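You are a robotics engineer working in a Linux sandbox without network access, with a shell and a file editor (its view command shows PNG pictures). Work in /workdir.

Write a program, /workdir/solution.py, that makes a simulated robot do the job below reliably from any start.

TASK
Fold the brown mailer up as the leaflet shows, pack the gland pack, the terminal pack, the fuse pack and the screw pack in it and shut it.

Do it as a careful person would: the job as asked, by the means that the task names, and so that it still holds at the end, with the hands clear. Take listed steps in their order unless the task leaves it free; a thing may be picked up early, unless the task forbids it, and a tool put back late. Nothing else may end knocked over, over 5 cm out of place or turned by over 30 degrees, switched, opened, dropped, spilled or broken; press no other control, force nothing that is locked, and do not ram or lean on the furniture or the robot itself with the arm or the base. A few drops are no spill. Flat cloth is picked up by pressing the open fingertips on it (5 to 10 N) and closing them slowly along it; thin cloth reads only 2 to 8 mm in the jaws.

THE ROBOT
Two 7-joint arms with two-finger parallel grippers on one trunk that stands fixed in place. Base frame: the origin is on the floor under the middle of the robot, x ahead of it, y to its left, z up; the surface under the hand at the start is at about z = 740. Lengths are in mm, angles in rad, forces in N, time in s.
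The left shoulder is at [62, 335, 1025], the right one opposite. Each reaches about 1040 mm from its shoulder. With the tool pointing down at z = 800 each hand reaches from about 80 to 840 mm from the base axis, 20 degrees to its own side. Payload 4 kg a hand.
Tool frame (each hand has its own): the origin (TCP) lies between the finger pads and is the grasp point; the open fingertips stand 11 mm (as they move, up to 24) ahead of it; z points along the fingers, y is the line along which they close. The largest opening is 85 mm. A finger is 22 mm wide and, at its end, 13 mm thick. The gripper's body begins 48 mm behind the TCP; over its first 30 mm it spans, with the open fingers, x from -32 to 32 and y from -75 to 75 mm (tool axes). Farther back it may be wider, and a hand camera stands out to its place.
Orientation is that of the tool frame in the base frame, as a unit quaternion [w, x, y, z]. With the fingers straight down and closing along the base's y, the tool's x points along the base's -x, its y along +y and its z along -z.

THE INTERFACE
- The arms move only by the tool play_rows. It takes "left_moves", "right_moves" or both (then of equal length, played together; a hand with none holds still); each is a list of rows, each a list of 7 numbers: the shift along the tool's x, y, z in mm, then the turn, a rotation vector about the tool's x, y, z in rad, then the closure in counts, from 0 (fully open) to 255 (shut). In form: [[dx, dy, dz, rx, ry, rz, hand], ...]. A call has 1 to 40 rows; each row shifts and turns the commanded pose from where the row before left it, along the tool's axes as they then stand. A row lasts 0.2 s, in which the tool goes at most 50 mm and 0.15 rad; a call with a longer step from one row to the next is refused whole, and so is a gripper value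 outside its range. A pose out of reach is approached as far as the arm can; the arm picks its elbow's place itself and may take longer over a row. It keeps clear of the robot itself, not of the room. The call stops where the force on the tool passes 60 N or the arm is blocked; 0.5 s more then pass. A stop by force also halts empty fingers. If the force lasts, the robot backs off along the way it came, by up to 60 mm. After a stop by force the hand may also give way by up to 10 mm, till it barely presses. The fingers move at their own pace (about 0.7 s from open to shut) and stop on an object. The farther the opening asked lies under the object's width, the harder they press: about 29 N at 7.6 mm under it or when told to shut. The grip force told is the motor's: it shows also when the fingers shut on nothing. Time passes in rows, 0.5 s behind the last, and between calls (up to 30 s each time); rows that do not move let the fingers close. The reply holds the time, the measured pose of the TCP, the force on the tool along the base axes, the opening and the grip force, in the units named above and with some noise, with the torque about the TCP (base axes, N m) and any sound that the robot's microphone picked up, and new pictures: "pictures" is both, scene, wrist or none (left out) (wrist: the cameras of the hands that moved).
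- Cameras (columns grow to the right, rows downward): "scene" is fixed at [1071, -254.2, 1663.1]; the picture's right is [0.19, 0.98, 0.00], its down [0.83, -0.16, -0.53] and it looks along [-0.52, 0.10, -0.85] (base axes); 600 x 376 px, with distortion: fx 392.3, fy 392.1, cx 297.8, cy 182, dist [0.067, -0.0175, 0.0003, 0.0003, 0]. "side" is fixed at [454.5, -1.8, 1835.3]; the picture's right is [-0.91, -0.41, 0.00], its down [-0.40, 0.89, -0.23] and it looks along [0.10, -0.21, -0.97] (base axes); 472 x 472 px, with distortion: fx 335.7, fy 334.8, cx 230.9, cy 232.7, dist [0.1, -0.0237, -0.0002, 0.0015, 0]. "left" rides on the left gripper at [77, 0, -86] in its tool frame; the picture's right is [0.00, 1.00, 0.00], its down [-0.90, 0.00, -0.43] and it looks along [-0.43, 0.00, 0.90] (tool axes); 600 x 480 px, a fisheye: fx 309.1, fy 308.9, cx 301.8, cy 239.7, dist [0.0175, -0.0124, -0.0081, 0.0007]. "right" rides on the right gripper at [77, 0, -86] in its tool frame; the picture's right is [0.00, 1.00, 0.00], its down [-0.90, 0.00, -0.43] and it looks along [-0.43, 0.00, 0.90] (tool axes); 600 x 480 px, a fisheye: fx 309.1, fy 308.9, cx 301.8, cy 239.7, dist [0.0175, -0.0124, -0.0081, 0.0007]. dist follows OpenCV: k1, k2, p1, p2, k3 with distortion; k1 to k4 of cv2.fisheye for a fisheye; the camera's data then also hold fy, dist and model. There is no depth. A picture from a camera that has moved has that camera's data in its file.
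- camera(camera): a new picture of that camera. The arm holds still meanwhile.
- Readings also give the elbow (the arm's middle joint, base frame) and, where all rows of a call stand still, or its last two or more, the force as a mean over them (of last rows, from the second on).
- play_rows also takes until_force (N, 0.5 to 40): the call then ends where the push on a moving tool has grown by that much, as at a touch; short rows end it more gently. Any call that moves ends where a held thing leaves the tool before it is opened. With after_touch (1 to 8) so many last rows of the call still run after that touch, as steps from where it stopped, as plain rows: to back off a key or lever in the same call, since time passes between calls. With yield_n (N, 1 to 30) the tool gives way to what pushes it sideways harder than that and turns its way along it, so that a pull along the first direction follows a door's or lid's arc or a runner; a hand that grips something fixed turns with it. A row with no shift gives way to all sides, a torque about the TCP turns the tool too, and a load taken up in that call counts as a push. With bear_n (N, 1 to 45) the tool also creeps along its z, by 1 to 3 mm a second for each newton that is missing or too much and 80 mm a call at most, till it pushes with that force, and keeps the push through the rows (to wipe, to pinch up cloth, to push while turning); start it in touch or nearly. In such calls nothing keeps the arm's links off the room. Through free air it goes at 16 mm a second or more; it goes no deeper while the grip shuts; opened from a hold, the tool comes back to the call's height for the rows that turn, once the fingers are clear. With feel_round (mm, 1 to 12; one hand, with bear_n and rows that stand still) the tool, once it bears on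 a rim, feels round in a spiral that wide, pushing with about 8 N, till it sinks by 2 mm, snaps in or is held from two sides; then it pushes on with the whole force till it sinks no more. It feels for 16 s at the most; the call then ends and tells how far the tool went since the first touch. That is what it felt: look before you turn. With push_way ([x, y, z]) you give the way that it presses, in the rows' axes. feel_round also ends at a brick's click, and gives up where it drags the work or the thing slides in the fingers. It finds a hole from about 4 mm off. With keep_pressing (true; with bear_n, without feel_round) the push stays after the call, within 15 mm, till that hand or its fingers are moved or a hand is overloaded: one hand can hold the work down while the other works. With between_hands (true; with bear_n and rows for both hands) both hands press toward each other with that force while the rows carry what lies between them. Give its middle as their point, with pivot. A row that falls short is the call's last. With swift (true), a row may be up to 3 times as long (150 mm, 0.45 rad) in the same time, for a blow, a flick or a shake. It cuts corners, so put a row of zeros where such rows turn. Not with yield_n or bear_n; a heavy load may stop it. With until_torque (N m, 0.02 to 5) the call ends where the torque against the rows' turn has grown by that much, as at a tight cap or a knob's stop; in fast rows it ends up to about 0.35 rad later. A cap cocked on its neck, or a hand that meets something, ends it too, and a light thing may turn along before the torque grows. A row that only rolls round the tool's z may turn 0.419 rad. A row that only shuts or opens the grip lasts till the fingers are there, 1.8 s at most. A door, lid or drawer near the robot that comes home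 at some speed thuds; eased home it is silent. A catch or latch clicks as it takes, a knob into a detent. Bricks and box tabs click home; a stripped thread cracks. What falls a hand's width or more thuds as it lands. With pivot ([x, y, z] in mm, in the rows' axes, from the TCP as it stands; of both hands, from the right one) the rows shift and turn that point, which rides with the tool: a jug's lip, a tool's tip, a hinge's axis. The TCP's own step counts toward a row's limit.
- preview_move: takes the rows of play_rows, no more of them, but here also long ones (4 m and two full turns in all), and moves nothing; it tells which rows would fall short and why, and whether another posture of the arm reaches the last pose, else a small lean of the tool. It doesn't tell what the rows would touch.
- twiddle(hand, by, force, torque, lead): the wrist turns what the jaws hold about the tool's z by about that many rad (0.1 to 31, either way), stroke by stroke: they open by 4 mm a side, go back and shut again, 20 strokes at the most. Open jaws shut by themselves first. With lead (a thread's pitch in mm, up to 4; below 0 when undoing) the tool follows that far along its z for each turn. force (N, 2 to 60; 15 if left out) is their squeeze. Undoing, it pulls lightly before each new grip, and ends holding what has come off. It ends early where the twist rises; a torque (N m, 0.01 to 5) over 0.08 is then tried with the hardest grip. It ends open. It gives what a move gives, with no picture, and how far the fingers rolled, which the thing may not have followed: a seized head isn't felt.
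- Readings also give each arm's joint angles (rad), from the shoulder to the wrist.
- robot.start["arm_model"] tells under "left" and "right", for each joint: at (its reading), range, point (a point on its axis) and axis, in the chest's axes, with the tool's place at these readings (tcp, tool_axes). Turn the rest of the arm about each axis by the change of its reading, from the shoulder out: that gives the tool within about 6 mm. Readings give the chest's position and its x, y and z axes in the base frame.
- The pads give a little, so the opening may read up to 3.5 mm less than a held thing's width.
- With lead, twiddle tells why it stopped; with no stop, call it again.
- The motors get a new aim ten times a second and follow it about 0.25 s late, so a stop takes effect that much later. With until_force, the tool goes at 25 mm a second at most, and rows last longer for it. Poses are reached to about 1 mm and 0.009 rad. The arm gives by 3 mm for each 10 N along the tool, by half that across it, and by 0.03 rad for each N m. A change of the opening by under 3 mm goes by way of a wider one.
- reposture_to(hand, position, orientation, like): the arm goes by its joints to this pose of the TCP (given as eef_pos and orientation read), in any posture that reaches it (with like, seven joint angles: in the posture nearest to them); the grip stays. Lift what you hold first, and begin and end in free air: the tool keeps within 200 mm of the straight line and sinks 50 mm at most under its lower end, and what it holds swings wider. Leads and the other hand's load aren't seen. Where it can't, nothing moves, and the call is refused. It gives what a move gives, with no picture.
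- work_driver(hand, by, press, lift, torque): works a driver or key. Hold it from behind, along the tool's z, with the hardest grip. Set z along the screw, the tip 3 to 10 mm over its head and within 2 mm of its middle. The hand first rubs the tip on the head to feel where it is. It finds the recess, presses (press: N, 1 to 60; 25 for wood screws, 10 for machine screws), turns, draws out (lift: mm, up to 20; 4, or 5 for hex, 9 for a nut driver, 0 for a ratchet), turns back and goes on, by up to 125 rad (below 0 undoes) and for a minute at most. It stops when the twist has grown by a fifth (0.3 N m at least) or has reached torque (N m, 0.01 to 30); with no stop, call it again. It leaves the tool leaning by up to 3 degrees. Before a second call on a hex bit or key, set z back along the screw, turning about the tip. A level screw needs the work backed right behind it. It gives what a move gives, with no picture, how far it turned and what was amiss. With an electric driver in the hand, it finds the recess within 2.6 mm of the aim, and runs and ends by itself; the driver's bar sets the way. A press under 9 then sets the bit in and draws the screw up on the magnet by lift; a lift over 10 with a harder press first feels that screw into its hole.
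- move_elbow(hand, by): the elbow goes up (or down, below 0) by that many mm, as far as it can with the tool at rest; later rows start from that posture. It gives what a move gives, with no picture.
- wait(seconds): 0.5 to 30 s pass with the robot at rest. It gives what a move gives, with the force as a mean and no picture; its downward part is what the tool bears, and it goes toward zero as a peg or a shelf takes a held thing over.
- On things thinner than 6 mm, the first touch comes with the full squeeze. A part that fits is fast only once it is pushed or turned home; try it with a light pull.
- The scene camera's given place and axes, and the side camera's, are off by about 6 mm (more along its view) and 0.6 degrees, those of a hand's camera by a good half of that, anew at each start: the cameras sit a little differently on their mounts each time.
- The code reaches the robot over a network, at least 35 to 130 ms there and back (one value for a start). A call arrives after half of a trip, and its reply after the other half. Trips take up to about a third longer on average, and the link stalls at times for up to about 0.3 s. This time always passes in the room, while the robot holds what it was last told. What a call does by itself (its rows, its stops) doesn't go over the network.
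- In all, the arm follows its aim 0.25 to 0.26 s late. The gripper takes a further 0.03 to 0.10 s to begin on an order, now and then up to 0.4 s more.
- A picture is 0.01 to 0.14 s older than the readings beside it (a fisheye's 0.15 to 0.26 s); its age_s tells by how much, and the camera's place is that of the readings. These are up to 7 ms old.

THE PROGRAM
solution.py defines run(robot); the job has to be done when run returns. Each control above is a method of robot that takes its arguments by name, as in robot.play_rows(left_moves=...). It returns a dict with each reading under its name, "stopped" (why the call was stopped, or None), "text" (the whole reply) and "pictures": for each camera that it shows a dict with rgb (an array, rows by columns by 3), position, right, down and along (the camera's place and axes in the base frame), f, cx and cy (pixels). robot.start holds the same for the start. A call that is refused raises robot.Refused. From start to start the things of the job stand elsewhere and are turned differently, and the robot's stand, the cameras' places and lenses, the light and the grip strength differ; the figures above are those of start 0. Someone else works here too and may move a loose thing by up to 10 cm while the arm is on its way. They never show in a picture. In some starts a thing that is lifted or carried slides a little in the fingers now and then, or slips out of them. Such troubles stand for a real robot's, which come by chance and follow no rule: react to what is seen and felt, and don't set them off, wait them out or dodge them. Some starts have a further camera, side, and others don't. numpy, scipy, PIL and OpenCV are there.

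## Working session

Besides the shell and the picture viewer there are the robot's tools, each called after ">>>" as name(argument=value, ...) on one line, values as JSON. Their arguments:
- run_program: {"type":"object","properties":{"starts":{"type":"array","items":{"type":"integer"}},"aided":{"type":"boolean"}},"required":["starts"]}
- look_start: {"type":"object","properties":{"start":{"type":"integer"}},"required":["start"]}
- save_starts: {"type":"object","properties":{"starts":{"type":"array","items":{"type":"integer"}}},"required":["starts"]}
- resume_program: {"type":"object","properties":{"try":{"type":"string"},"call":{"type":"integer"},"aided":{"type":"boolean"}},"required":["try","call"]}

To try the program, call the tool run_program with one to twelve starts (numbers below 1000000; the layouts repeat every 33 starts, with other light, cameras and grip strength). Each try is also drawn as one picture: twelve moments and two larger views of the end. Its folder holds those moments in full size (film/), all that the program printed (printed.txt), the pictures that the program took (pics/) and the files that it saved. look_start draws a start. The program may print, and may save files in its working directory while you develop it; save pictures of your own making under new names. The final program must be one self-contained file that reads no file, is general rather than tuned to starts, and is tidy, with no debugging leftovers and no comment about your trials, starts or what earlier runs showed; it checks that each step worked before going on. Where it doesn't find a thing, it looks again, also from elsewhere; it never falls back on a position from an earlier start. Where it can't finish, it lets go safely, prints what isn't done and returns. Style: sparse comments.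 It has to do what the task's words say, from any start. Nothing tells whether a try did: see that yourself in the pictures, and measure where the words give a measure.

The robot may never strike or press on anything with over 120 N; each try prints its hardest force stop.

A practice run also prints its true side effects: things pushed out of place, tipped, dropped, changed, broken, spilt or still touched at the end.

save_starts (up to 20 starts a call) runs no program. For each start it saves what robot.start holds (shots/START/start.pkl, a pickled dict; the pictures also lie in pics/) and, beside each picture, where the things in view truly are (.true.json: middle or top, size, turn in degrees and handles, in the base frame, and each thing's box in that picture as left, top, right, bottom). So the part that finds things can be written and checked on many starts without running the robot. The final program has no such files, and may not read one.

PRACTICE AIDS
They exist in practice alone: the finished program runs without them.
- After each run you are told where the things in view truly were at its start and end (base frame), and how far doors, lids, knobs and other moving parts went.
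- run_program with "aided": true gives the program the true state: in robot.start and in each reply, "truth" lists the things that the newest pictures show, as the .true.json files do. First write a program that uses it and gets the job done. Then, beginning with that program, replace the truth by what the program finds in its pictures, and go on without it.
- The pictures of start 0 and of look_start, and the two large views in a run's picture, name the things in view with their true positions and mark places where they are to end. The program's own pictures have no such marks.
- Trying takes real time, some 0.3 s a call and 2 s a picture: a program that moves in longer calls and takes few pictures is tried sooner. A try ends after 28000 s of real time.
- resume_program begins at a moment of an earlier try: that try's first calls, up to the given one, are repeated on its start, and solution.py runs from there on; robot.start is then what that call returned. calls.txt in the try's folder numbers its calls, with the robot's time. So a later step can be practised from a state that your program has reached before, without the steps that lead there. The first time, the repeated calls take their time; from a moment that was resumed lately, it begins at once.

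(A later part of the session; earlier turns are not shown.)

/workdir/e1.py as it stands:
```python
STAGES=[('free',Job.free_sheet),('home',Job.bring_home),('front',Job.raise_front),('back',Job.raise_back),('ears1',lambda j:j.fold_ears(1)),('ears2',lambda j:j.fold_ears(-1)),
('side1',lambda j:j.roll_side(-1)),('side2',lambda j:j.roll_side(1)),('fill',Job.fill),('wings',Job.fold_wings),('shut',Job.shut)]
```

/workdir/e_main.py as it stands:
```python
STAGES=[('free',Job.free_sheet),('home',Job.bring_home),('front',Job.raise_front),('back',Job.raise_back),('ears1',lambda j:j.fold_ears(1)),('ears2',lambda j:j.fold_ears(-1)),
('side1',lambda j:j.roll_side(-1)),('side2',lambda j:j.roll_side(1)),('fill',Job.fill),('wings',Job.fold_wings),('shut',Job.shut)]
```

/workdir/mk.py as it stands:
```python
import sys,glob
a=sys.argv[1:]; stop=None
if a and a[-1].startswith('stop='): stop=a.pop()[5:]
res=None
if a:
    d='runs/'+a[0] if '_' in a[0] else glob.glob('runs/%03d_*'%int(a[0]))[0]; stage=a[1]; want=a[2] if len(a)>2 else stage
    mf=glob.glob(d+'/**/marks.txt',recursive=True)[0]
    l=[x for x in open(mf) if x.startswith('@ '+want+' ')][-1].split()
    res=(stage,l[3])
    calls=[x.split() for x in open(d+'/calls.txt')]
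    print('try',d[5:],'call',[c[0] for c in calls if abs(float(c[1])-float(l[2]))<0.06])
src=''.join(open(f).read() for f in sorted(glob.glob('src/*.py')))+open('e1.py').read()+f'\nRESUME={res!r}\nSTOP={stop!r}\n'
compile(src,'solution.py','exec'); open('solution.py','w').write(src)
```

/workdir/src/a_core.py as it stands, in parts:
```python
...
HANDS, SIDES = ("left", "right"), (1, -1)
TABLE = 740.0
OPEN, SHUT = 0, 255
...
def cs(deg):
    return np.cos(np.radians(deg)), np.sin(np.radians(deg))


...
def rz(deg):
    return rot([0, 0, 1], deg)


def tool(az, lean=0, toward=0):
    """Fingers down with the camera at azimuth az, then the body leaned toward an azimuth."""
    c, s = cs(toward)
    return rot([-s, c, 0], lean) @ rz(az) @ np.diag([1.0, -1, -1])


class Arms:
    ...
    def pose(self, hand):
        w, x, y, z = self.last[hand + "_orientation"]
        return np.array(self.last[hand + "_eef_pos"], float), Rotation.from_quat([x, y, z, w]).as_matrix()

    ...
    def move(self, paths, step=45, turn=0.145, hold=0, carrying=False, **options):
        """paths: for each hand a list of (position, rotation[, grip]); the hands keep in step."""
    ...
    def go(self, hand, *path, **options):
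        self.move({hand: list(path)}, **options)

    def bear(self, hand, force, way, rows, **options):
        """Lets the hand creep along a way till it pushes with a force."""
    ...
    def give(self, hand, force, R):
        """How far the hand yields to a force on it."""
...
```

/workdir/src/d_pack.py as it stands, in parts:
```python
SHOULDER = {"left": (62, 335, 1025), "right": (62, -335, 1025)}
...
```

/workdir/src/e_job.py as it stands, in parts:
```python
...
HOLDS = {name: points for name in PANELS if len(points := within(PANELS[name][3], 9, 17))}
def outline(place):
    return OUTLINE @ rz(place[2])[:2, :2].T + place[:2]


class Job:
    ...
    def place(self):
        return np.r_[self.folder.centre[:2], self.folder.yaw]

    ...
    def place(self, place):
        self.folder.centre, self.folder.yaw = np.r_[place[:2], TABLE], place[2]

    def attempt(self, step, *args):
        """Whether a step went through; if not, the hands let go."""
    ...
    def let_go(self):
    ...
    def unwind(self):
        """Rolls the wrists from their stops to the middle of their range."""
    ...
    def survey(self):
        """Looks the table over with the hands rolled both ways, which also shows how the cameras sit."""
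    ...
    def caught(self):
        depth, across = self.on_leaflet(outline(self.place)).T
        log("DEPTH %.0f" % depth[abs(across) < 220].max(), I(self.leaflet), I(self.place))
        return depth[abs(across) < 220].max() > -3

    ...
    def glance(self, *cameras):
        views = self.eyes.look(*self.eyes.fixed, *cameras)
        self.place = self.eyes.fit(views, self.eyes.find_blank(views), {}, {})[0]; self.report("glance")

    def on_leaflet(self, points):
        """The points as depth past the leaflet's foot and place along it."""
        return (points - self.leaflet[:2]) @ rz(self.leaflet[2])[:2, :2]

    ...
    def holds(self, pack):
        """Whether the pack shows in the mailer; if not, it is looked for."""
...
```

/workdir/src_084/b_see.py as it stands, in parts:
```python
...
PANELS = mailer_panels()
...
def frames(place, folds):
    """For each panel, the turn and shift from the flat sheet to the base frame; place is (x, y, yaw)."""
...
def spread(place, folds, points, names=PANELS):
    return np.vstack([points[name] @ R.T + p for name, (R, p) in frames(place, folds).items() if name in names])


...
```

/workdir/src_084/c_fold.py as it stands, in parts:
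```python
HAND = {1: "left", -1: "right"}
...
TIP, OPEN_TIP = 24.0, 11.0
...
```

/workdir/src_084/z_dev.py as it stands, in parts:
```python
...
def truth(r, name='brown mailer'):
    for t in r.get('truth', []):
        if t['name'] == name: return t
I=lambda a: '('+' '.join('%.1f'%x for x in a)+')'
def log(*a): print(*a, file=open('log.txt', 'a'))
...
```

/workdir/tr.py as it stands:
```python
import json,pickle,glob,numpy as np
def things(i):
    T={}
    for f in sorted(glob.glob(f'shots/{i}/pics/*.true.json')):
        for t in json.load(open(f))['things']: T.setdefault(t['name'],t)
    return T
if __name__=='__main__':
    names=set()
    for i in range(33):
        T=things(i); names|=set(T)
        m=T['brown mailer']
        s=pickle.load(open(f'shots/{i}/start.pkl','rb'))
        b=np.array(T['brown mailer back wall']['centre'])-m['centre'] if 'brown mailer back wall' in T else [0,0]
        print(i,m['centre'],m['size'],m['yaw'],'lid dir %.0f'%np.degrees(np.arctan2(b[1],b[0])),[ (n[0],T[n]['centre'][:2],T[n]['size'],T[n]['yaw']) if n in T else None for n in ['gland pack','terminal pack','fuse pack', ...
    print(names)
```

```bash
cd /workdir && for r in runs/077_start6 runs/077_start28 runs/078_start6 runs/078_start28; do echo $r; grep -E '^(push|DEPTH|LEVER)' $(find $r -name log.txt) | cut -c1-150 | head -14; done; cat lm/*.py | head -70
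```

```text
runs/077_start6
DEPTH 23 (857.6 54.0 7.5) (584.0 96.0 240.0)
DEPTH 25 (857.6 54.0 7.5) (584.2 87.7 241.6)
LEVER (857.6 54.0 7.5) depth 26 from -92 to 56 score 527 -1 (512.3 173.2) (831.8 250.3) 125
push 15 at 12 t39.1 (-1.0 -0.1 0.3) (-5.0 -9.0 42.8) (506.1 172.1 768.0) ([576.0, 85.0, 742.0], -116.0)
push 25 at 45 t40.9 (-3.4 -0.2 1.6) (-4.5 -8.5 43.3) (506.8 172.6 768.2) ([577.0, 86.0, 742.0], -116.0)
push 32 at 81 t43.0 (-7.8 -1.3 4.7) (-0.6 -5.1 42.4) (509.6 174.2 768.1) ([580.0, 88.0, 742.0], -116.0)
push 38 at 115 t44.8 (-8.0 -1.6 4.8) (1.6 -3.9 42.8) (510.1 174.5 768.4) ([582.0, 88.0, 742.0], -116.0)
pushed t45  | 582,88,742 y-116 t0 | (-333.8 229.5 44.9) (5.1 -6.4 4.8) | (49.9 -107.5 5.2) (-2.8 3.2 42.8)
DEPTH 39 (867.6 61.5 -5.2) (596.0 96.0 244.0)
DEPTH 35 (867.6 61.5 -5.2) (592.3 95.4 243.1)
LEVER (867.6 61.5 -5.2) depth 35 from -139 to -5 score 426 -1 (514.0 171.0) (885.5 258.7) 125
push 15 at 0 t85.0 (-3.5 -0.5 1.5) (-5.6 -9.6 42.4) (530.0 182.5 768.1) ([607.0, 108.0, 742.0], -120.0)
push 25 at 26 t86.8 (-9.2 -1.7 4.6) (-1.3 -6.1 42.7) (532.3 184.1 768.1) ([609.0, 110.0, 742.0], -119.0)
push 32 at 60 t88.6 (-9.6 -2.0 5.6) (1.2 -4.5 42.9) (533.3 184.5 768.3) ([611.0, 111.0, 742.0], -119.0)
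runs/077_start28
DEPTH 10 (806.6 13.5 9.8) (584.0 -216.0 248.0)
DEPTH 8 (806.6 13.5 9.8) (581.8 -214.4 247.7)
LEVER (806.6 13.5 9.8) depth 9 from -225 to -175 score 392 -1 (535.8 -57.9) (791.3 102.2) 125
push 15 at 6 t36.3 (-0.8 -0.7 0.1) (-13.1 -7.4 45.2) (531.8 -56.1 768.3) ([581.0, -213.0, 742.0], -112.0)
push 25 at 30 t38.0 (-8.3 -4.6 2.2) (-6.4 -3.0 42.6) (536.7 -53.2 767.9) ([586.0, -210.0, 742.0], -112.0)
push 32 at 62 t39.8 (-11.9 -6.2 4.5) (-2.6 -0.4 42.5) (539.4 -52.2 768.0) ([589.0, -208.0, 742.0], -112.0)
push 38 at 98 t41.5 (-13.0 -6.6 5.7) (-0.6 0.6 43.0) (540.2 -51.5 768.0) ([590.0, -208.0, 742.0], -112.0)
push 45 at 136 t43.3 (-10.9 -5.0 4.7) (0.7 1.1 42.8) (540.6 -51.4 768.0) ([590.0, -207.0, 742.0], -112.0)
pushed t43  | 590,-207,742 y-112 t0 | (-482.1 154.7 48.2) (8.7 -8.2 4.7) | (135.4 -104.6 4.8) (1.3 0.3 42.8)
DEPTH 18 (871.5 5.2 -8.5) (596.0 -210.0 248.0)
DEPTH 16 (871.5 5.2 -8.5) (594.4 -212.9 248.7)
LEVER (871.5 5.2 -8.5) depth 24 from -224 to -161 score 451 -1 (633.6 -8.1) (876.8 40.9) 125
push 15 at 9 t80.0 (-0.4 -0.2 -0.1) (-13.5 -8.6 44.2) (630.2 -3.4 768.2) ([596.0, -211.0, 742.0], -111.0)
push 25 at 31 t81.8 (-10.2 -1.6 3.7) (-4.3 -4.1 41.6) (637.2 -0.8 767.9) ([601.0, -208.0, 742.0], -112.0)
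runs/078_start6
DEPTH 23 (858.4 54.8 6.8) (584.0 96.0 240.0)
DEPTH 25 (858.4 54.8 6.8) (584.3 87.7 241.6)
LEVER (858.4 54.8 6.8) depth 26 from -93 to 56 score 396 -1 (506.8 -24.1) (862.7 19.0) 125
push 15 at 9 t38.9 (-1.5 -0.3 0.1) (-7.9 -3.5 39.5) (501.9 -25.6 768.3) ([572.0, 86.0, 743.0], -115.0)
push 22 at 20 t40.7 (-14.6 -1.1 3.6) (-0.1 -0.6 37.2) (508.9 -24.1 768.1) ([581.0, 87.0, 743.0], -116.0)
push 27 at 28 t42.5 (-22.2 -2.2 5.5) (7.0 1.6 37.6) (513.4 -23.4 768.1) ([587.0, 87.0, 743.0], -116.0)
push 32 at 47 t44.3 (-22.5 -1.0 5.3) (12.2 2.6 37.6) (517.0 -23.4 768.0) ([593.0, 86.0, 743.0], -118.0)
push 36 at 54 t46.1 (-32.2 -2.3 7.5) (17.5 3.7 37.4) (520.8 -23.4 768.1) ([599.0, 86.0, 743.0], -118.0)
push 40 at 61 t47.9 (-36.4 -3.5 8.2) (20.5 3.8 38.6) (522.4 -23.4 767.9) ([604.0, 86.0, 743.0], -118.0)
push 44 at 74 t49.7 (-37.4 -3.4 8.2) (21.1 3.5 38.6) (522.5 -24.1 767.9) ([615.0, 88.0, 743.0], -118.0)
push 44 at 86 t51.5 (-38.0 -4.1 8.4) (21.1 2.8 38.4) (522.5 -24.3 767.9) ([625.0, 90.0, 743.0], -118.0)
push 44 at 100 t53.3 (-38.0 -4.4 8.1) (21.3 2.6 38.5) (522.5 -24.5 767.9) ([638.0, 91.0, 743.0], -118.0)
push 44 at 113 t55.1 (-37.7 -4.3 9.1) (21.2 2.6 38.8) (522.0 -24.6 767.7) ([649.0, 93.0, 743.0], -118.0)
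pushed t55 T=2 rFE=1 rWT=2 | 649,93,743 y-118 t1 | (-117.6 382.2 46.0) (20.0 -32.3 9.1) | (-118.5 -4.4 4.4) (11.4 18.1 38.8)
runs/078_start28
DEPTH 9 (808.4 5.2 9.8) (584.0 -216.0 248.0)
DEPTH 7 (808.4 5.2 9.8) (581.7 -214.5 247.7)
LEVER (808.4 5.2 9.8) depth 8 from -222 to -167 score 388 1 (473.2 -252.1) (842.1 -189.9) 125
push 15 at 1 t36.7 (-4.1 -1.2 0.7) (-6.6 9.4 38.6) (476.9 -256.3 768.2) ([584.0, -216.0, 742.0], -112.0)
push 22 at 9 t38.5 (-16.3 -4.0 3.1) (2.0 4.6 36.9) (483.6 -257.5 768.2) ([591.0, -216.0, 742.0], -111.0)
DEPTH 17 (817.4 7.5 11.7) (608.0 -216.0 248.0)
DEPTH 13 (817.4 7.5 11.7) (604.5 -219.9 249.5)
LEVER (817.4 7.5 11.7) depth 15 from -224 to -165 score 387 1 (480.5 -254.8) (857.6 -186.4) 125
push 15 at 3 t78.1 (-3.7 -1.0 1.0) (-7.4 9.9 38.6) (483.1 -257.9 768.3) ([608.0, -220.0, 742.0], -110.0)
push 22 at 10 t79.9 (-16.3 -4.1 3.6) (0.8 4.3 37.1) (489.1 -258.8 768.1) ([614.0, -220.0, 742.0], -109.0)
push 27 at 15 t81.6 (-23.4 -5.4 5.4) (6.6 3.3 37.6) (493.5 -258.3 768.3) ([619.0, -220.0, 742.0], -109.0)
push 32 at 21 t83.4 (-28.3 -6.4 5.8) (11.7 2.3 37.9) (498.2 -257.3 768.0) ([624.0, -218.0, 742.0], -109.0)
push 36 at 26 t85.1 (-32.6 -7.2 6.6) (15.8 2.3 38.2) (501.3 -256.4 768.0) ([629.0, -217.0, 742.0], -109.0)
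push 40 at 32 t86.9 (-35.6 -7.7 6.7) (18.8 2.8 38.0) (504.6 -255.3 768.4) ([635.0, -216.0, 742.0], -109.0)
from model import *
for kw in [dict(mesh=me,up=up,tb=tb,z0=z0) for me in ('few','all') for up,tb,z0 in ((1,3,0),(1,2,0),(1,3,1.5),(.5,1.5,0),(1.5,3,3))]:
    print(kw)
    row=[]
    for lay in LAY:
        m,d=build(lay,**kw); mujoco.mj_forward(m,d); d0=depth(d); mujoco.mj_step(m,d,1000); a=pose(d,'base'); mujoco.mj_step(m,d,1500)
        N=sum(float(x.split('N')[0]) for v in contacts(m,d).values() for x in v)
        row.append('%d:d%.0f z%.1f/%.1f v%.1f N%.0f'%(lay,depth(d),a[2],pose(d,'leaf')[2],np.linalg.norm((pose(d,'base')-a)[:2])/3,N))
    print('   ',' | '.join(row))
from model import *
import sys
def total(m,d): return sum(float(x.split('N')[0]) for v in contacts(m,d).values() for x in v)
def clamp(m,d):
    P=[];w=[];names={}
    for i,c in enumerate(d.contact):
        n=m.geom(c.geom1).name,m.geom(c.geom2).name
        if 'table' in n: continue
        f=np.zeros(6); mujoco.mj_contactForce(m,d,i,f); P.append(c.pos.copy()); w.append(f[0]); k=[x for x in n if x not in('plate','face')][0]; names[k]=names.get(k,0)+f[0]
    return np.average(P,0,w),max(names,key=names.get),names
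def push(m,d,body,local,F):
    b=d.body(body); p=b.xpos+b.xmat.reshape(3,3)@local; mujoco.mj_applyFT(m,d,np.array(F,float),np.zeros(3),p,b.id,d.qfrc_applied)
def local(d,body,p): b=d.body(body); return b.xmat.reshape(3,3).T@(p-b.xpos)
def trial(lay,kw,kind):
    m,d=build(lay,**kw); mujoco.mj_step(m,d,500)
    if total(m,d)<50: return 'free'
    C,panel,names=clamp(m,d); c=local(d,'leaf',C); t=c[1]; n=d.body('leaf').xmat.reshape(3,3)[:,0].copy()
    g=m.geom(panel); ctr=local(d,panel,d.geom(panel).xpos); R=d.body(panel).xmat.reshape(3,3)
    corners=[d.geom(panel).xpos+d.geom(panel).xmat.reshape(3,3)@(g.size*(a,b,0)*.9) for a in(-1,1) for b in(-1,1)]
    far=local(d,panel,min(corners,key=lambda p:p@n))
    if kind=='tip':
        near=C-.03*n; best=None
        for name in PANELS:
            nm=str(name).replace(' ','').replace("'",'').replace('(','').replace(')','').replace(',','_'); q=local(d,nm,near)*1e3
            if cv2.pointPolygonTest(np.float32(PANELS[name][3]),(float(q[0]),float(q[1])),False)>=0: best=nm,q/1e3
        if best is None: return 'none'
    for k in range(2500):
        F=k/2500*60; d.qfrc_applied[:]=0
        if kind=='press': push(m,d,'leaf',(.02,t,.03),(0,0,-F))
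        if kind=='lift': push(m,d,'leaf',(.02,t,.03),(0,0,-F)); push(m,d,panel,far,(0,0,F*.5))
        if kind=='tip': push(m,d,'leaf',(0,t,0),(0,0,F*.6)); push(m,d,best[0],best[1],(0,0,-F))
        mujoco.mj_step(m,d)
        if k%25==0 and max([0]+[abs(c.dist) for c in d.contact if 'table' not in(m.geom(c.geom1).name,m.geom(c.geom2).name)])<.0009: return '%.0f'%F
        if k%25==0 and max(pose(d,'leaf')[2],pose(d,'base')[2])>100: return 'up%.0f'%F
    return '-'
if __name__=='__main__':
  for kw in [dict(mesh='few',up=1,tb=tb,z0=z0,tau=tau) for tb,z0 in((3,0),(2,0),(3,1.5)) for tau in(.005,.008)]:
    print(kw)
    for kind in('press','lift','tip'): print('  ',kind,' | '.join('%d:%s'%(lay,trial(lay,kw,kind)) for lay in LAY),flush=True)
import sys; sys.path.insert(0,'/workdir')
from dev import *
import mujoco
LAY={2:((806,82,0),(541,-36,310)),6:((875,70,2),(611,115,234)),17:((815,15,8),(562,-2,307)),1:((765,-20,10),(579,-134,13)),27:((790,-90,2),(547,-57,270)),28:((803,5,10),(580,-213,248)),30:((852,-34,-5),(580,-104,253)),23:((752,-120,-14),(520,-58,289))}
def build(lay,mesh='all',tau=.005,imp='.95 .99 .001',dt=.002,multi='enable',imprat=10,noslip=0,arm=1e-5,tb=3,tf=3,z0=0,mass=.8,up=0,cone='elliptic'):
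    l,b=LAY[lay]; assets=[]
    def body(name):
        par,pt,(du,dv),o=PANELS[name]; nm=str(name).replace(' ','').replace("'",'').replace('(','').replace(')','').replace(',','_')
        o=np.array(o,float); hull=cv2.convexHull(np.float32(o))[:,0]; area=cv2.contourArea(hull)*1e-6
        rect=name in('base','back','lid') or name[0] in('outer','top') or mesh=='few' and name[0]!='wing'
        if rect and mesh!='every':
            lo,hi=o.min(0),o.max(0); g='<geom name="%s" type="box" pos="%f %f .0015" size="%f %f .0015" mass="%f" class="card"/>'%(nm,*(lo+hi)/2e3,*(hi-lo)/2e3,area*.45)
        else:
            assets.append('<mesh name="%s" vertex="%s"/>'%(nm,' '.join('%f %f %f'%(x/1e3,y/1e3,z) for x,y in hull for z in(0,.003)))); g='<geom name="%s" type="mesh" mesh="%s" mass="%f" class="card"/>'%(nm,nm,area*.45)
        j='<freejoint/>' if par is None else '<joint name="%s" pos="%f %f .0015" axis="%f %f 0" stiffness="%f" damping=".002" armature="%g"/>'%(nm,pt[0]/1e3,pt[1]/1e3,dv,-du,1.3*np.ptp(o@(dv,du))/200,arm)
        at='pos="%f %f %f" euler="0 0 %f"'%(b[0]/1e3,b[1]/1e3,up/1e3,b[2]) if par is None else ''
        return '<body name="%s" %s>%s%s%s</body>'%(nm,at,j,g,''.join(body(n) for n,p in PANELS.items() if p[0]==name))
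    sheet=body('base'); c,s=cs(55); L=.32
    xml=f'''<mujoco><option timestep="{dt}" cone="{cone}" impratio="{imprat}" noslip_iterations="{noslip}" integrator="implicitfast"><flag multiccd="{multi}"/></option>
<default><geom solref="{tau} 1" solimp="{imp}" friction=".3"/><default class="card"><geom contype="2" conaffinity="1" friction=".4" priority="1"/></default></default><asset>{''.join(assets)}</asset>
<worldbody><geom name="table" type="plane" size="2 2 .1"/>{sheet}
<body name="leaf" pos="{l[0]/1e3} {l[1]/1e3} 0" euler="0 0 {l[2]}"><freejoint/><geom name="plate" type="box" pos=".095 0 {tb/2e3}" size=".095 .21 {tb/2e3}" mass="{mass*.6}"/>
```

```bash
cd /workdir && cat > t21.py <<'E'
from dev import *
LAY={1:((780.5,-18.8,9),(593.8,-136.5,14.8)),2:((809.4,81,0),(554.3,-39.9,314.7)),6:((857.6,54,7.5),(584.2,87.7,241.6)),17:((797.4,22.5,8.7),(531.7,5.5,307.7)),
23:((758,-118,-14),(518.3,-53.5,287.8)),27:((787,-90,1.7),(542.7,-57.5,270.4)),28:((806.6,13.5,9.8),(581.8,-214.4,247.7)),30:((855,-33.8,-5.2),(579.6,-106,252.5))}
W=np.full((760,1400,3),255,np.uint8)
for i,(k,(l,b)) in enumerate(LAY.items()):
    o=np.array([(i%4)*350+175,(i//4)*380+60]); Q=rz(l[2])[:2,:2]
    P=lambda p:np.int32(((np.asarray(p)-l[:2])@Q)[:,::-1]*(-.58,-.58)+o)
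    for n,(R,p) in frames(np.array(b),{}).items():
        cv2.polylines(W,[P((np.c_[PANELS[n][3],np.zeros(len(PANELS[n][3]))]@R.T+p)[:,:2])],True,(150,90,0),1,cv2.LINE_AA)
    cv2.polylines(W,[P(np.array([(0,-210),(0,210),(90,210),(90,-210)])@Q.T+l[:2])],True,(0,0,255),1)
    cv2.putText(W,str(k),tuple(o+(-170,-30)),0,.7,(0,0,0),2)
Image.fromarray(W).save('/tmp/a.png')
E
python3 t21.py
```

```text
(no output)
```

View /tmp/a.png

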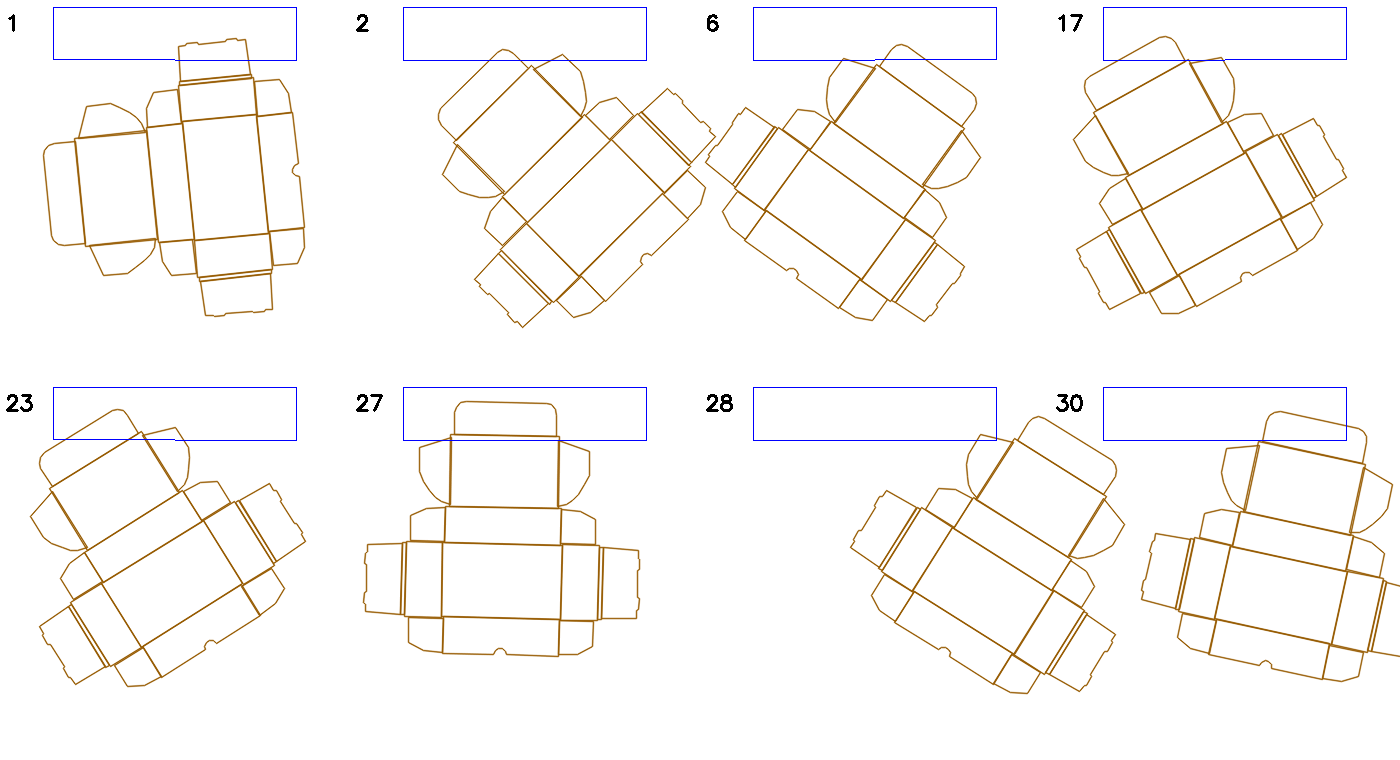

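```bash
cd /workdir && tail -n +20 lm/model.py | tail -16 | cut -c1-260; cat > lm/c.py <<'E'
from model import *
def clampN(m,d):
    t=0
    for i,c in enumerate(d.contact):
        n=m.geom(c.geom1).name,m.geom(c.geom2).name
        if 'table' in n: continue
        f=np.zeros(6); mujoco.mj_contactForce(m,d,i,f); t+=f[0]
    return t
def run(mesh,dep,tb,tf,z0,tau=.005,multi='enable'):
    c,s=cs(55); L=.32
    flap='<geom name="flap" type="box" pos="%f 0 0" size=".0305 .06 .0015" mass=".004"/>'%(dep-.0305) if not mesh else '<geom name="flap" type="mesh" mesh="f" mass=".004"/>'
    v=' '.join('%f %f %f'%(x,y,z) for x in(dep-.061,dep) for y in(-.06,.06) for z in(-.0015,.0015))
    m=mujoco.MjModel.from_xml_string(f'''<mujoco><option timestep=".002" cone="elliptic" impratio="10" gravity="0 0 0" integrator="implicitfast"><flag multiccd="{multi}"/></option>
<default><geom solref="{tau} 1" solimp=".95 .99 .001" friction=".4"/></default><asset><mesh name="f" vertex="{v}"/></asset>
<worldbody><geom name="plate" type="box" pos=".075 0 {tb/2e3}" size=".075 .21 {tb/2e3}"/><geom name="face" type="box" pos="{L/2*c} 0 {L/2*s+z0/1e3}" euler="0 -55 0" size="{L/2} .21 {tf/2e3}"/>
<body pos="0 0 .0025"><joint type="slide" axis="1 0 0" armature=".02" damping="1"/><joint type="slide" axis="0 0 1" armature=".02" damping="1"/><joint axis="0 -1 0" armature="2e-5" damping=".05" stiffness="20"/>{flap}</body></worldbody></mujoco>''')
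    d=mujoco.MjData(m); out=[]
    for a in range(0,80,7):
        ts=[]
        for k in range(250):
            m.qpos_spring[2]=np.radians(a+7*k/250); mujoco.mj_step(m,d); ts.append(20*(m.qpos_spring[2]-d.qpos[2]))
        out.append('%.0f:%.2f/N%.0f'%(np.degrees(d.qpos[2]),np.median(ts),clampN(m,d)))
        if clampN(m,d)<1 and a>0: break
    return ' '.join(out)+' x%.1f'%(d.qpos[0]*1e3)
for mesh in(0,1):
  for tb,tf,z0 in((3,3,0),(2,2,0),(3,3,1.5),(4,4,2)):
    print(mesh,tb,tf,z0,run(mesh,.035,tb,tf,z0))
E
cd lm && python3 c.py
```

```text
    b=d.body(n); R=b.xmat.reshape(3,3); return np.r_[b.xpos*1e3,np.degrees(np.arctan2(R[1,0],R[0,0]))]
def contacts(m,d):
    out={}
    for i,c in enumerate(d.contact):
        n=m.geom(c.geom1).name,m.geom(c.geom2).name
        if 'table' in n: continue
        f=np.zeros(6); mujoco.mj_contactForce(m,d,i,f); out.setdefault('/'.join(n),[]).append('%.0fN@%.1f z%.1f'%(f[0],c.dist*1e3,c.frame[2]))
    return out
def depth(d):
    l,b=pose(d,'leaf'),pose(d,'base'); r=(outline(b[[0,1,3]])-l[:2])@rz(l[3])[:2,:2]; r=r[abs(r[:,1])<210]; return r[:,0].max() if len(r) else -99
if __name__=='__main__':
  for kw in (dict(),dict(mesh='few'),dict(mesh='every',multi='disable')):
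    print(kw)
    for lay in LAY:
        m,d=build(lay,**kw); mujoco.mj_forward(m,d); d0=depth(d); mujoco.mj_step(m,d,1000); a=pose(d,'base'); mujoco.mj_step(m,d,2500)
        print(lay,'depth %.0f>%.0f'%(d0,depth(d)),'z %.1f leaf z %.1f'%(a[2],pose(d,'leaf')[2]),'drift',(pose(d,'base')-a)[[0,1,3]]/5,{k:v[:3] for k,v in contacts(m,d).items()})
0 3 3 0 7:0.00/N0 14:0.00/N0 x-1.1
0 2 2 0 7:0.00/N0 14:0.00/N0 x-0.0
0 3 3 1.5 5:-0.08/N1558 12:0.69/N1592 20:0.42/N1612 28:0.13/N1618 36:-0.16/N1609 44:-0.45/N1587 51:-0.70/N1562 52:0.39/N1619 52:2.63/N1683 53:4.94/N1749 53:7.25/N1814 53:9.53/N1877 x0.7
0 4 4 2 5:-0.23/N1805 11:1.06/N1832 20:0.69/N1862 28:0.22/N1871 36:-0.27/N1858 45:-0.74/N1825 50:-1.04/N1812 51:0.56/N1872 52:2.83/N1937 52:5.13/N2002 52:7.45/N2067 53:9.71/N2129 x0.8
1 3 3 0 7:0.00/N0 14:0.00/N0 x-1.3
1 2 2 0 7:0.00/N0 14:0.00/N0 x0.3
1 3 3 1.5 7:0.00/N0 14:0.00/N0 x0.9
1 4 4 2 7:0.00/N0 14:0.00/N0 x0.5
```

```bash
cd /workdir && cat > e_wig.py <<'E'
def wiggle(self, strokes=10):
    arms=self.arms
    def wrist(side, points, azimuth, length):
        return np.linalg.norm(points + length * np.transpose(cs(azimuth)) - SHOULDER[HAND[side]][:2], axis=-1)
    def plan():
        rim=self.on_leaflet(outline(self.place)); rim=rim[(abs(rim[:,1])<215)]; rim=rim[rim[:,0]>min(0,rim[:,0].max()-6)]
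        mid=np.average(rim[:,1],weights=np.maximum(rim[:,0],1)); heading=self.leaflet[2]; Q=rz(heading)[:2,:2]
        C=self.leaflet[:2]+Q[:,1]*mid; holds=spread(self.place,{},HOLDS,HOLDS)[:,:2]; d,t=((holds-C)@Q).T
        side=1 if C[1]-0.3*(C[0]-62)*np.tan(np.radians(heading))<0 else -1
        cost=abs(t-side*10)+abs(d+290)*0.5+1000*(d>-245)+1000*(wrist(side,holds,heading+side*45,85)>705)
        return side,holds[cost.argmin()],C,mid,heading
    side,hold,C,mid,heading=plan(); holder,pusher=HAND[side],HAND[-side]
    way,left=rz(heading)[:,0],rz(heading)[:,1]
    def holding(height, force=(0, 0, 0)):
        R = tool(heading + side * 50, 16, heading + side * 45)
        return np.r_[hold, TABLE + height] - R @ (11, 0, TIP) + arms.give(holder, np.array(force), R), R, SHUT
    def pushing(t, by, height=28):
        R = tool(heading + side * 25, 56, heading + 180 + side * 30)
        return np.r_[C, TABLE + height] + by * way + t * left - R[:, 2] * TIP, R, SHUT
    arms.move({holder: [holding(110)], pusher: [(np.array([540.0, C[1] - side * 250, 980]), tool(0), OPEN)]}, hold=1)
    x, y, yaw = self.place
    self.glance(*HANDS)
    hold, C = (self.place[:2] + rz(self.place[2] - yaw)[:2, :2] @ (point - (x, y)) for point in (hold, C))
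    arms.go(holder, holding(15))
    arms.go(holder, holding(4, (0, 0, -10)), step=10)
    arms.bear(holder, 43, (0, 0, -1), 5, keep_pressing=True); log('WIG',side,I(hold),I(C),'mid %.0f'%mid)
    arms.go(pusher, pushing(-side*60, -60, 110))
    off={1:55,-1:55}; end=-side; back=-25
    for k in range(strokes):
        t=np.clip(mid+end*off[end],-200,200)-mid
        arms.go(pusher, pushing(t, back))
        first=None; trace=[]; moved=0; force=0
        for want in (10,10,16,22,27,32,36,36,36,36,36):
            arms.bear(pusher, want, way + (0, 0, 0.1), 3)
            force=-arms.force(pusher)@way; at=way@(arms.pose(pusher)[0]-pushing(t,0)[0]); gone=at-way@(arms.pose(holder)[0]-holding(3)[0])
            if first is None and force>5: first=gone-0.08*force
            trace.append('%.0f@%.1f'%(force,gone))
            moved=0 if first is None else gone-first-0.08*force
            if moved>(off[end]+10)*(0.14 if k==0 else 0.28): break
        m=truth(arms.last); log('k%d t%.0f'%(k,t),' '.join(trace),'|',m and (m['centre'],m['yaw']),I(arms.force(holder)))
        off[end]+=25 if moved<5 else -15 if force<27 else 0; off[end]=max(off[end],15)
        back=(at-force*0.25)-2.2*moved-30; arms.go(pusher, pushing(t, min(back,at-45))); end=-end
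    self.let_go()
def wig(j):
    for _ in range(2):
        if j.caught(): j.attempt(wiggle,j); j.survey()
    j.caught()
def first(j): j.unwind(); j.survey()
STAGES=[('free',first),('wig',wig)]
E
cp e_wig.py e1.py; python3 mk.py; cp e_main.py e1.py
```

```text
(no output)
```

>>> run_program(starts=[1,6,17,23], aided=true)

```text
start 1: the program ran to its end; ended at 164 s after 112 calls; force stops 2, the hardest at 60 N; side effects: none; picture: runs/085_start1/film.png
truly, at the start (base frame, mm): brown mailer middle [579.0, -134.0, 742.0], turned 13.0 degrees; gland pack middle [462.0, 239.0, 751.0], turned 145.0 degrees; brown mailer inside top [578.0, -130.0, 743.0], turned 13.0 degrees; terminal pack middle [451.0, -379.0, 750.0], turned -73.0 degrees; fuse pack middle [423.0, 353.0, 749.0], turned -137.0 degrees; screw pack middle [493.0, -502.0, 749.0], turned 114.0 degrees; brown mailer left lid wing middle [423.0, 25.0, 742.0], turned to 0.1 degrees (shut 90.0, open 0.0); brown mailer lid middle [536.0, 51.0, 742.0], turned to 0.0 degrees (shut 90.0, open 0.0); brown mailer tuck flap middle [515.0, 138.0, 742.0], turned to 0.0 degrees (shut 90.0, open 0.0); brown mailer left front ear middle [475.0, -255.0, 742.0], turned to -0.2 degrees (shut 90.0, open 0.0); brown mailer left back ear middle [432.0, -72.0, 742.0], turned to 0.1 degrees (shut 90.0, open 0.0); brown mailer back wall middle [557.0, -41.0, 742.0], turned to 0.1 degrees (shut 90.0, open 0.0); brown mailer left outer wall middle [448.0, -165.0, 742.0], turned to -0.0 degrees (shut 90.0, open 0.0); brown mailer left wall top middle [414.0, -173.0, 742.0], turned to 0.1 degrees (shut 90.0, open 0.0); brown mailer left inner wall middle [380.0, -181.0, 742.0], turned to 0.1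 degrees (shut 90.0, open 0.0); brown mailer front wall middle [601.0, -227.0, 742.0], turned to -0.3 degrees (shut 90.0, open 0.0)
truly, at the end (base frame, mm): brown mailer middle [655.0, -143.0, 742.0], turned 28.0 degrees; gland pack middle [462.0, 239.0, 751.0], turned 145.0 degrees; brown mailer inside top [653.0, -140.0, 743.0], turned 28.0 degrees; terminal pack middle [451.0, -379.0, 750.0], turned -73.0 degrees; fuse pack middle [423.0, 353.0, 749.0], turned -137.0 degrees; screw pack middle [493.0, -502.0, 749.0], turned 114.0 degrees; brown mailer left front ear middle [586.0, -287.0, 742.0], turned to 0.1 degrees (shut 90.0, open 0.0); brown mailer tuck flap middle [523.0, 103.0, 742.0], turned to 0.0 degrees (shut 90.0, open 0.0); brown mailer left outer wall middle [536.0, -207.0, 742.0], turned to 0.2 degrees (shut 90.0, open 0.0); brown mailer left wall top middle [505.0, -224.0, 742.0], turned to 0.0 degrees (shut 90.0, open 0.0); brown mailer lid middle [566.0, 24.0, 742.0], turned to 0.0 degrees (shut 90.0, open 0.0); brown mailer left inner wall middle [475.0, -240.0, 742.0], turned to 0.1 degrees (shut 90.0, open 0.0); brown mailer right lid wing middle [667.0, 79.0, 742.0], turned to 0.9 degrees (shut 90.0, open 0.0); brown mailer front wall middle [700.0, -227.0, 742.0], turned to -0.0 degrees (shut 90.0, open 0.0); brown mailer left back ear middle [497.0, -121.0, 742.0], turned to 0.3 degrees (shut 90.0, open 0.0); brown mailer left lid wing middle [463.0, -30.0, 742.0], turned to 0.5 degrees (shut 90.0, open 0.0)
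truly, parts that move: brown mailer left lid wing turns from 90 (shut) to 0 (open) degrees: 0.1 at the start, 0.1 to 0.5 on the way, 0.5 at the end; brown mailer lid turns from 90 (shut) to 0 (open) degrees: 0 at the start, -0.1 to 0.1 on the way, 0 at the end; brown mailer tuck flap turns from 90 (shut) to 0 (open) degrees: 0 at the start, 0 to 0 on the way, 0 at the end; brown mailer left front ear turns from 90 (shut) to 0 (open) degrees: -0.2 at the start, -0.3 to 0.3 on the way, 0.1 at the end; brown mailer left back ear turns from 90 (shut) to 0 (open) degrees: 0.1 at the start, 0.1 to 0.9 on the way, 0.3 at the end; brown mailer back wall turns from 90 (shut) to 0 (open) degrees: 0.1 at the start, -0.1 to 1.3 on the way, -0.1 at the end; brown mailer left outer wall turns from 90 (shut) to 0 (open) degrees: -0 at the start, -0.1 to 0.7 on the way, 0.2 at the end; brown mailer left wall top turns from 90 (shut) to 0 (open) degrees: 0.1 at the start, -0.1 to 0.1 on the way, 0 at the end
AGAIN stopped in row 3 (left hand): the force on the tool passed its limit at 60 N (the readings are from afte t41
AGAIN stopped in row 3 (left hand): the force on the tool passed its limit at 60 N (the readings are from afte t141
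reached wig

start 6: the program ran to its end; ended at 121 s after 79 calls; force stops 2, the hardest at 60 N; side effects: none; picture: runs/085_start6/film.png
truly, at the start (base frame, mm): brown mailer middle [611.0, 115.0, 743.0], turned -126.0 degrees; gland pack middle [426.0, 230.0, 751.0], turned -89.0 degrees; brown mailer inside top [614.0, 112.0, 745.0], turned -126.0 degrees; terminal pack middle [630.0, -135.0, 750.0], turned -121.0 degrees; fuse pack middle [439.0, 482.0, 749.0], turned -76.0 degrees; screw pack middle [445.0, -126.0, 749.0], turned 70.0 degrees; brown mailer right inner wall middle [492.0, -51.0, 742.0], turned to 0.1 degrees (shut 90.0, open 0.0); brown mailer right wall top middle [512.0, -24.0, 742.0], turned to 0.2 degrees (shut 90.0, open 0.0); brown mailer right outer wall middle [533.0, 5.0, 742.0], turned to 0.8 degrees (shut 90.0, open 0.0); brown mailer right front ear middle [460.0, 65.0, 742.0], turned to 0.9 degrees (shut 90.0, open 0.0); brown mailer right back ear middle [613.0, -45.0, 742.0], turned to 1.0 degrees (shut 90.0, open 0.0); brown mailer front wall middle [534.0, 170.0, 743.0], turned to 0.0 degrees (shut 90.0, open 0.0); brown mailer left front ear middle [609.0, 274.0, 745.0], turned to -0.4 degrees (shut 90.0, open 0.0); brown mailer right lid wing middle [699.0, -90.0, 742.0], turned to 1.1 degrees (shut 90.0, open 0.0); brown mailer back wall middle [689.0, 59.0, 743.0], turned to -0.1 degrees (shut 90.0, open 0.0); brown mailer left outer wall middle [690.0, 224.0, 745.0], turned to -0.7 degrees (shut 90.0, open 0.0)
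truly, at the end (base frame, mm): brown mailer middle [666.0, 119.0, 742.0], turned -123.0 degrees; gland pack middle [426.0, 230.0, 751.0], turned -89.0 degrees; brown mailer inside top [669.0, 117.0, 744.0], turned -123.0 degrees; terminal pack middle [633.0, -139.0, 750.0], turned -128.0 degrees; fuse pack middle [439.0, 482.0, 749.0], turned -76.0 degrees; screw pack middle [437.0, -146.0, 749.0], turned 71.0 degrees; brown mailer right inner wall middle [555.0, -52.0, 742.0], turned to 0.1 degrees (shut 90.0, open 0.0); brown mailer right wall top middle [573.0, -24.0, 742.0], turned to 0.0 degrees (shut 90.0, open 0.0); brown mailer left front ear middle [656.0, 278.0, 743.0], turned to -0.2 degrees (shut 90.0, open 0.0); brown mailer front wall middle [586.0, 171.0, 742.0], turned to 0.2 degrees (shut 90.0, open 0.0); brown mailer right outer wall middle [592.0, 6.0, 742.0], turned to 0.4 degrees (shut 90.0, open 0.0); brown mailer right back ear middle [675.0, -40.0, 742.0], turned to 0.6 degrees (shut 90.0, open 0.0); brown mailer right front ear middle [517.0, 62.0, 742.0], turned to 0.5 degrees (shut 90.0, open 0.0); brown mailer left outer wall middle [739.0, 232.0, 743.0], turned to -0.7 degrees (shut 90.0, open 0.0); brown mailer left wall top middle [758.0, 262.0, 743.0], turned to -0.2 degrees (shut 90.0, open 0.0); brown mailer right lid wing middle [763.0, -82.0, 742.0], turned to 0.9 degrees (shut 90.0, open 0.0)
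truly, parts that move: brown mailer right inner wall turns from 90 (shut) to 0 (open) degrees: 0.1 at the start, 0.1 to 0.3 on the way, 0.1 at the end; brown mailer right wall top turns from 90 (shut) to 0 (open) degrees: 0.2 at the start, 0 to 0.3 on the way, 0 at the end; brown mailer right outer wall turns from 90 (shut) to 0 (open) degrees: 0.8 at the start, 0.1 to 1.2 on the way, 0.4 at the end; brown mailer right front ear turns from 90 (shut) to 0 (open) degrees: 0.9 at the start, 0.5 to 0.9 on the way, 0.5 at the end; brown mailer right back ear turns from 90 (shut) to 0 (open) degrees: 1 at the start, 0.6 to 1.1 on the way, 0.6 at the end; brown mailer front wall turns from 90 (shut) to 0 (open) degrees: 0 at the start, 0 to 0.3 on the way, 0.2 at the end; brown mailer left front ear turns from 90 (shut) to 0 (open) degrees: -0.4 at the start, -0.4 to -0.2 on the way, -0.2 at the end; brown mailer right lid wing turns from 90 (shut) to 0 (open) degrees: 1.1 at the start, 0.9 to 1.1 on the way, 0.9 at the end
AGAIN stopped in row 3 (left hand): the force on the tool passed its limit at 60 N (the readings are from afte t56
AGAIN stopped in row 3 (right hand): the force on the tool passed its limit at 60 N (the readings are from aft t100
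reached wig

start 17: the program ran to its end; ended at 284 s after 205 calls; force stops 1, the hardest at 60 N; side effects: none; picture: runs/085_start17/film.png
truly, at the start (base frame, mm): brown mailer middle [562.0, -2.0, 742.0], turned -53.0 degrees; gland pack middle [401.0, 307.0, 751.0], turned 3.0 degrees; brown mailer inside top [565.0, 0.0, 744.0], turned -53.0 degrees; terminal pack middle [396.0, -143.0, 750.0], turned 79.0 degrees; fuse pack middle [494.0, 343.0, 749.0], turned -98.0 degrees; screw pack middle [502.0, -322.0, 749.0], turned 42.0 degrees; brown mailer left inner wall middle [440.0, 161.0, 743.0], turned to 0.1 degrees (shut 90.0, open 0.0); brown mailer left back ear middle [561.0, 157.0, 743.0], turned to -0.2 degrees (shut 90.0, open 0.0); brown mailer left wall top middle [460.0, 134.0, 743.0], turned to -0.1 degrees (shut 90.0, open 0.0); brown mailer right front ear middle [563.0, -162.0, 742.0], turned to 0.7 degrees (shut 90.0, open 0.0); brown mailer left outer wall middle [481.0, 106.0, 743.0], turned to -0.4 degrees (shut 90.0, open 0.0); brown mailer left lid wing middle [646.0, 204.0, 745.0], turned to 0.0 degrees (shut 90.0, open 0.0); brown mailer front wall middle [485.0, -59.0, 742.0], turned to 0.1 degrees (shut 90.0, open 0.0); brown mailer right outer wall middle [642.0, -111.0, 742.0], turned to 0.4 degrees (shut 90.0, open 0.0); brown mailer right wall top middle [663.0, -139.0, 742.0], turned to 0.1 degrees (shut 90.0, open 0.0); brown mailer right inner wall middle [683.0, -166.0, 742.0], turned to 0.1 degrees (shut 90.0, open 0.0)
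truly, at the end (base frame, mm): brown mailer middle [671.0, -4.0, 742.0], turned -47.0 degrees; gland pack middle [401.0, 307.0, 751.0], turned 3.0 degrees; brown mailer inside top [674.0, -1.0, 743.0], turned -47.0 degrees; terminal pack middle [396.0, -143.0, 750.0], turned 79.0 degrees; fuse pack middle [494.0, 343.0, 749.0], turned -98.0 degrees; screw pack middle [502.0, -322.0, 749.0], turned 42.0 degrees; brown mailer left inner wall middle [531.0, 145.0, 742.0], turned to 0.2 degrees (shut 90.0, open 0.0); brown mailer left wall top middle [555.0, 120.0, 742.0], turned to 0.0 degrees (shut 90.0, open 0.0); brown mailer left back ear middle [652.0, 154.0, 742.0], turned to 0.0 degrees (shut 90.0, open 0.0); brown mailer front wall middle [602.0, -69.0, 742.0], turned to 0.1 degrees (shut 90.0, open 0.0); brown mailer left outer wall middle [579.0, 95.0, 742.0], turned to -0.1 degrees (shut 90.0, open 0.0); brown mailer right front ear middle [690.0, -162.0, 742.0], turned to 0.4 degrees (shut 90.0, open 0.0); brown mailer left lid wing middle [731.0, 211.0, 745.0], turned to 0.7 degrees (shut 90.0, open 0.0); brown mailer left front ear middle [514.0, 25.0, 742.0], turned to 0.0 degrees (shut 90.0, open 0.0); brown mailer right outer wall middle [763.0, -102.0, 742.0], turned to 0.3 degrees (shut 90.0, open 0.0); brown mailer right wall top middle [787.0, -128.0, 742.0], turned to 0.0 degrees (shut 90.0, open 0.0)
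truly, parts that move: brown mailer left inner wall turns from 90 (shut) to 0 (open) degrees: 0.1 at the start, 0 to 0.2 on the way, 0.2 at the end; brown mailer left back ear turns from 90 (shut) to 0 (open) degrees: -0.2 at the start, -0.2 to 1.3 on the way, 0 at the end; brown mailer left wall top turns from 90 (shut) to 0 (open) degrees: -0.1 at the start, -0.2 to 0.1 on the way, 0 at the end; brown mailer right front ear turns from 90 (shut) to 0 (open) degrees: 0.7 at the start, -0.1 to 0.7 on the way, 0.4 at the end; brown mailer left outer wall turns from 90 (shut) to 0 (open) degrees: -0.4 at the start, -1 to 1.2 on the way, -0.1 at the end; brown mailer left lid wing turns from 90 (shut) to 0 (open) degrees: 0 at the start, 0 to 0.8 on the way, 0.7 at the end; brown mailer front wall turns from 90 (shut) to 0 (open) degrees: 0.1 at the start, -0 to 0.4 on the way, 0.1 at the end; brown mailer right outer wall turns from 90 (shut) to 0 (open) degrees: 0.4 at the start, -0.6 to 0.6 on the way, 0.3 at the end
AGAIN stopped in row 3 (right hand): the force on the tool passed its limit at 60 N (the readings are from aft t57
reached wig

start 23: the program ran to its end; ended at 242 s after 187 calls; force stops 0; side effects: none; picture: runs/085_start23/film.png
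truly, at the start (base frame, mm): brown mailer middle [520.0, -58.0, 742.0], turned -71.0 degrees; gland pack middle [565.0, 323.0, 751.0], turned 124.0 degrees; brown mailer inside top [524.0, -57.0, 744.0], turned -71.0 degrees; terminal pack middle [465.0, -302.0, 750.0], turned 41.0 degrees; fuse pack middle [510.0, 239.0, 749.0], turned -21.0 degrees; screw pack middle [619.0, -413.0, 749.0], turned -49.0 degrees; brown mailer left inner wall middle [453.0, 135.0, 742.0], turned to 0.0 degrees (shut 90.0, open 0.0); brown mailer left wall top middle [464.0, 102.0, 742.0], turned to 0.0 degrees (shut 90.0, open 0.0); brown mailer left back ear middle [567.0, 94.0, 742.0], turned to -0.0 degrees (shut 90.0, open 0.0); brown mailer left outer wall middle [476.0, 69.0, 742.0], turned to 0.2 degrees (shut 90.0, open 0.0); brown mailer right front ear middle [473.0, -211.0, 742.0], turned to -0.0 degrees (shut 90.0, open 0.0); brown mailer right outer wall middle [564.0, -186.0, 742.0], turned to -0.6 degrees (shut 90.0, open 0.0); brown mailer right wall top middle [575.0, -219.0, 742.0], turned to -0.0 degrees (shut 90.0, open 0.0); brown mailer left lid wing middle [663.0, 113.0, 743.0], turned to -0.0 degrees (shut 90.0, open 0.0); brown mailer right inner wall middle [587.0, -251.0, 742.0], turned to 0.2 degrees (shut 90.0, open 0.0); brown mailer left front ear middle [389.0, 33.0, 742.0], turned to 0.5 degrees (shut 90.0, open 0.0)
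truly, at the end (base frame, mm): brown mailer middle [723.0, -158.0, 743.0], turned -84.0 degrees; gland pack middle [565.0, 323.0, 751.0], turned 124.0 degrees; brown mailer inside top [727.0, -158.0, 744.0], turned -84.0 degrees; terminal pack middle [465.0, -302.0, 750.0], turned 41.0 degrees; fuse pack middle [510.0, 239.0, 749.0], turned -21.0 degrees; screw pack middle [619.0, -413.0, 749.0], turned -49.0 degrees; brown mailer right front ear middle [642.0, -296.0, 744.0], turned to -0.2 degrees (shut 90.0, open 0.0); brown mailer front wall middle [629.0, -168.0, 743.0], turned to 0.1 degrees (shut 90.0, open 0.0); brown mailer left inner wall middle [703.0, 45.0, 742.0], turned to 0.1 degrees (shut 90.0, open 0.0); brown mailer left front ear middle [617.0, -40.0, 742.0], turned to 0.7 degrees (shut 90.0, open 0.0); brown mailer right outer wall middle [737.0, -293.0, 744.0], turned to -0.5 degrees (shut 90.0, open 0.0); brown mailer left wall top middle [707.0, 11.0, 741.0], turned to 0.1 degrees (shut 90.0, open 0.0); brown mailer right wall top middle [740.0, -328.0, 744.0], turned to -0.1 degrees (shut 90.0, open 0.0); brown mailer left outer wall middle [710.0, -24.0, 741.0], turned to 0.6 degrees (shut 90.0, open 0.0); brown mailer right inner wall middle [743.0, -362.0, 744.0], turned to -0.1 degrees (shut 90.0, open 0.0); brown mailer right back ear middle [830.0, -277.0, 744.0], turned to -0.2 degrees (shut 90.0, open 0.0)
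truly, parts that move: brown mailer left inner wall turns from 90 (shut) to 0 (open) degrees: 0 at the start, 0 to 0.1 on the way, 0.1 at the end; brown mailer left wall top turns from 90 (shut) to 0 (open) degrees: 0 at the start, 0 to 1.2 on the way, 0.1 at the end; brown mailer left back ear turns from 90 (shut) to 0 (open) degrees: -0 at the start, -0 to 1 on the way, 0.7 at the end; brown mailer left outer wall turns from 90 (shut) to 0 (open) degrees: 0.2 at the start, 0.2 to 1.2 on the way, 0.6 at the end; brown mailer right front ear turns from 90 (shut) to 0 (open) degrees: -0 at the start, -0.2 to -0 on the way, -0.2 at the end; brown mailer right outer wall turns from 90 (shut) to 0 (open) degrees: -0.6 at the start, -0.7 to -0.2 on the way, -0.5 at the end; brown mailer right wall top turns from 90 (shut) to 0 (open) degrees: -0 at the start, -0.2 to -0 on the way, -0.1 at the end; brown mailer left lid wing turns from 90 (shut) to 0 (open) degrees: -0 at the start, -0 to 0.9 on the way, 0.7 at the end
AGAIN the left hand fell short by 236 mm and 43 degrees t223
reached wig
```

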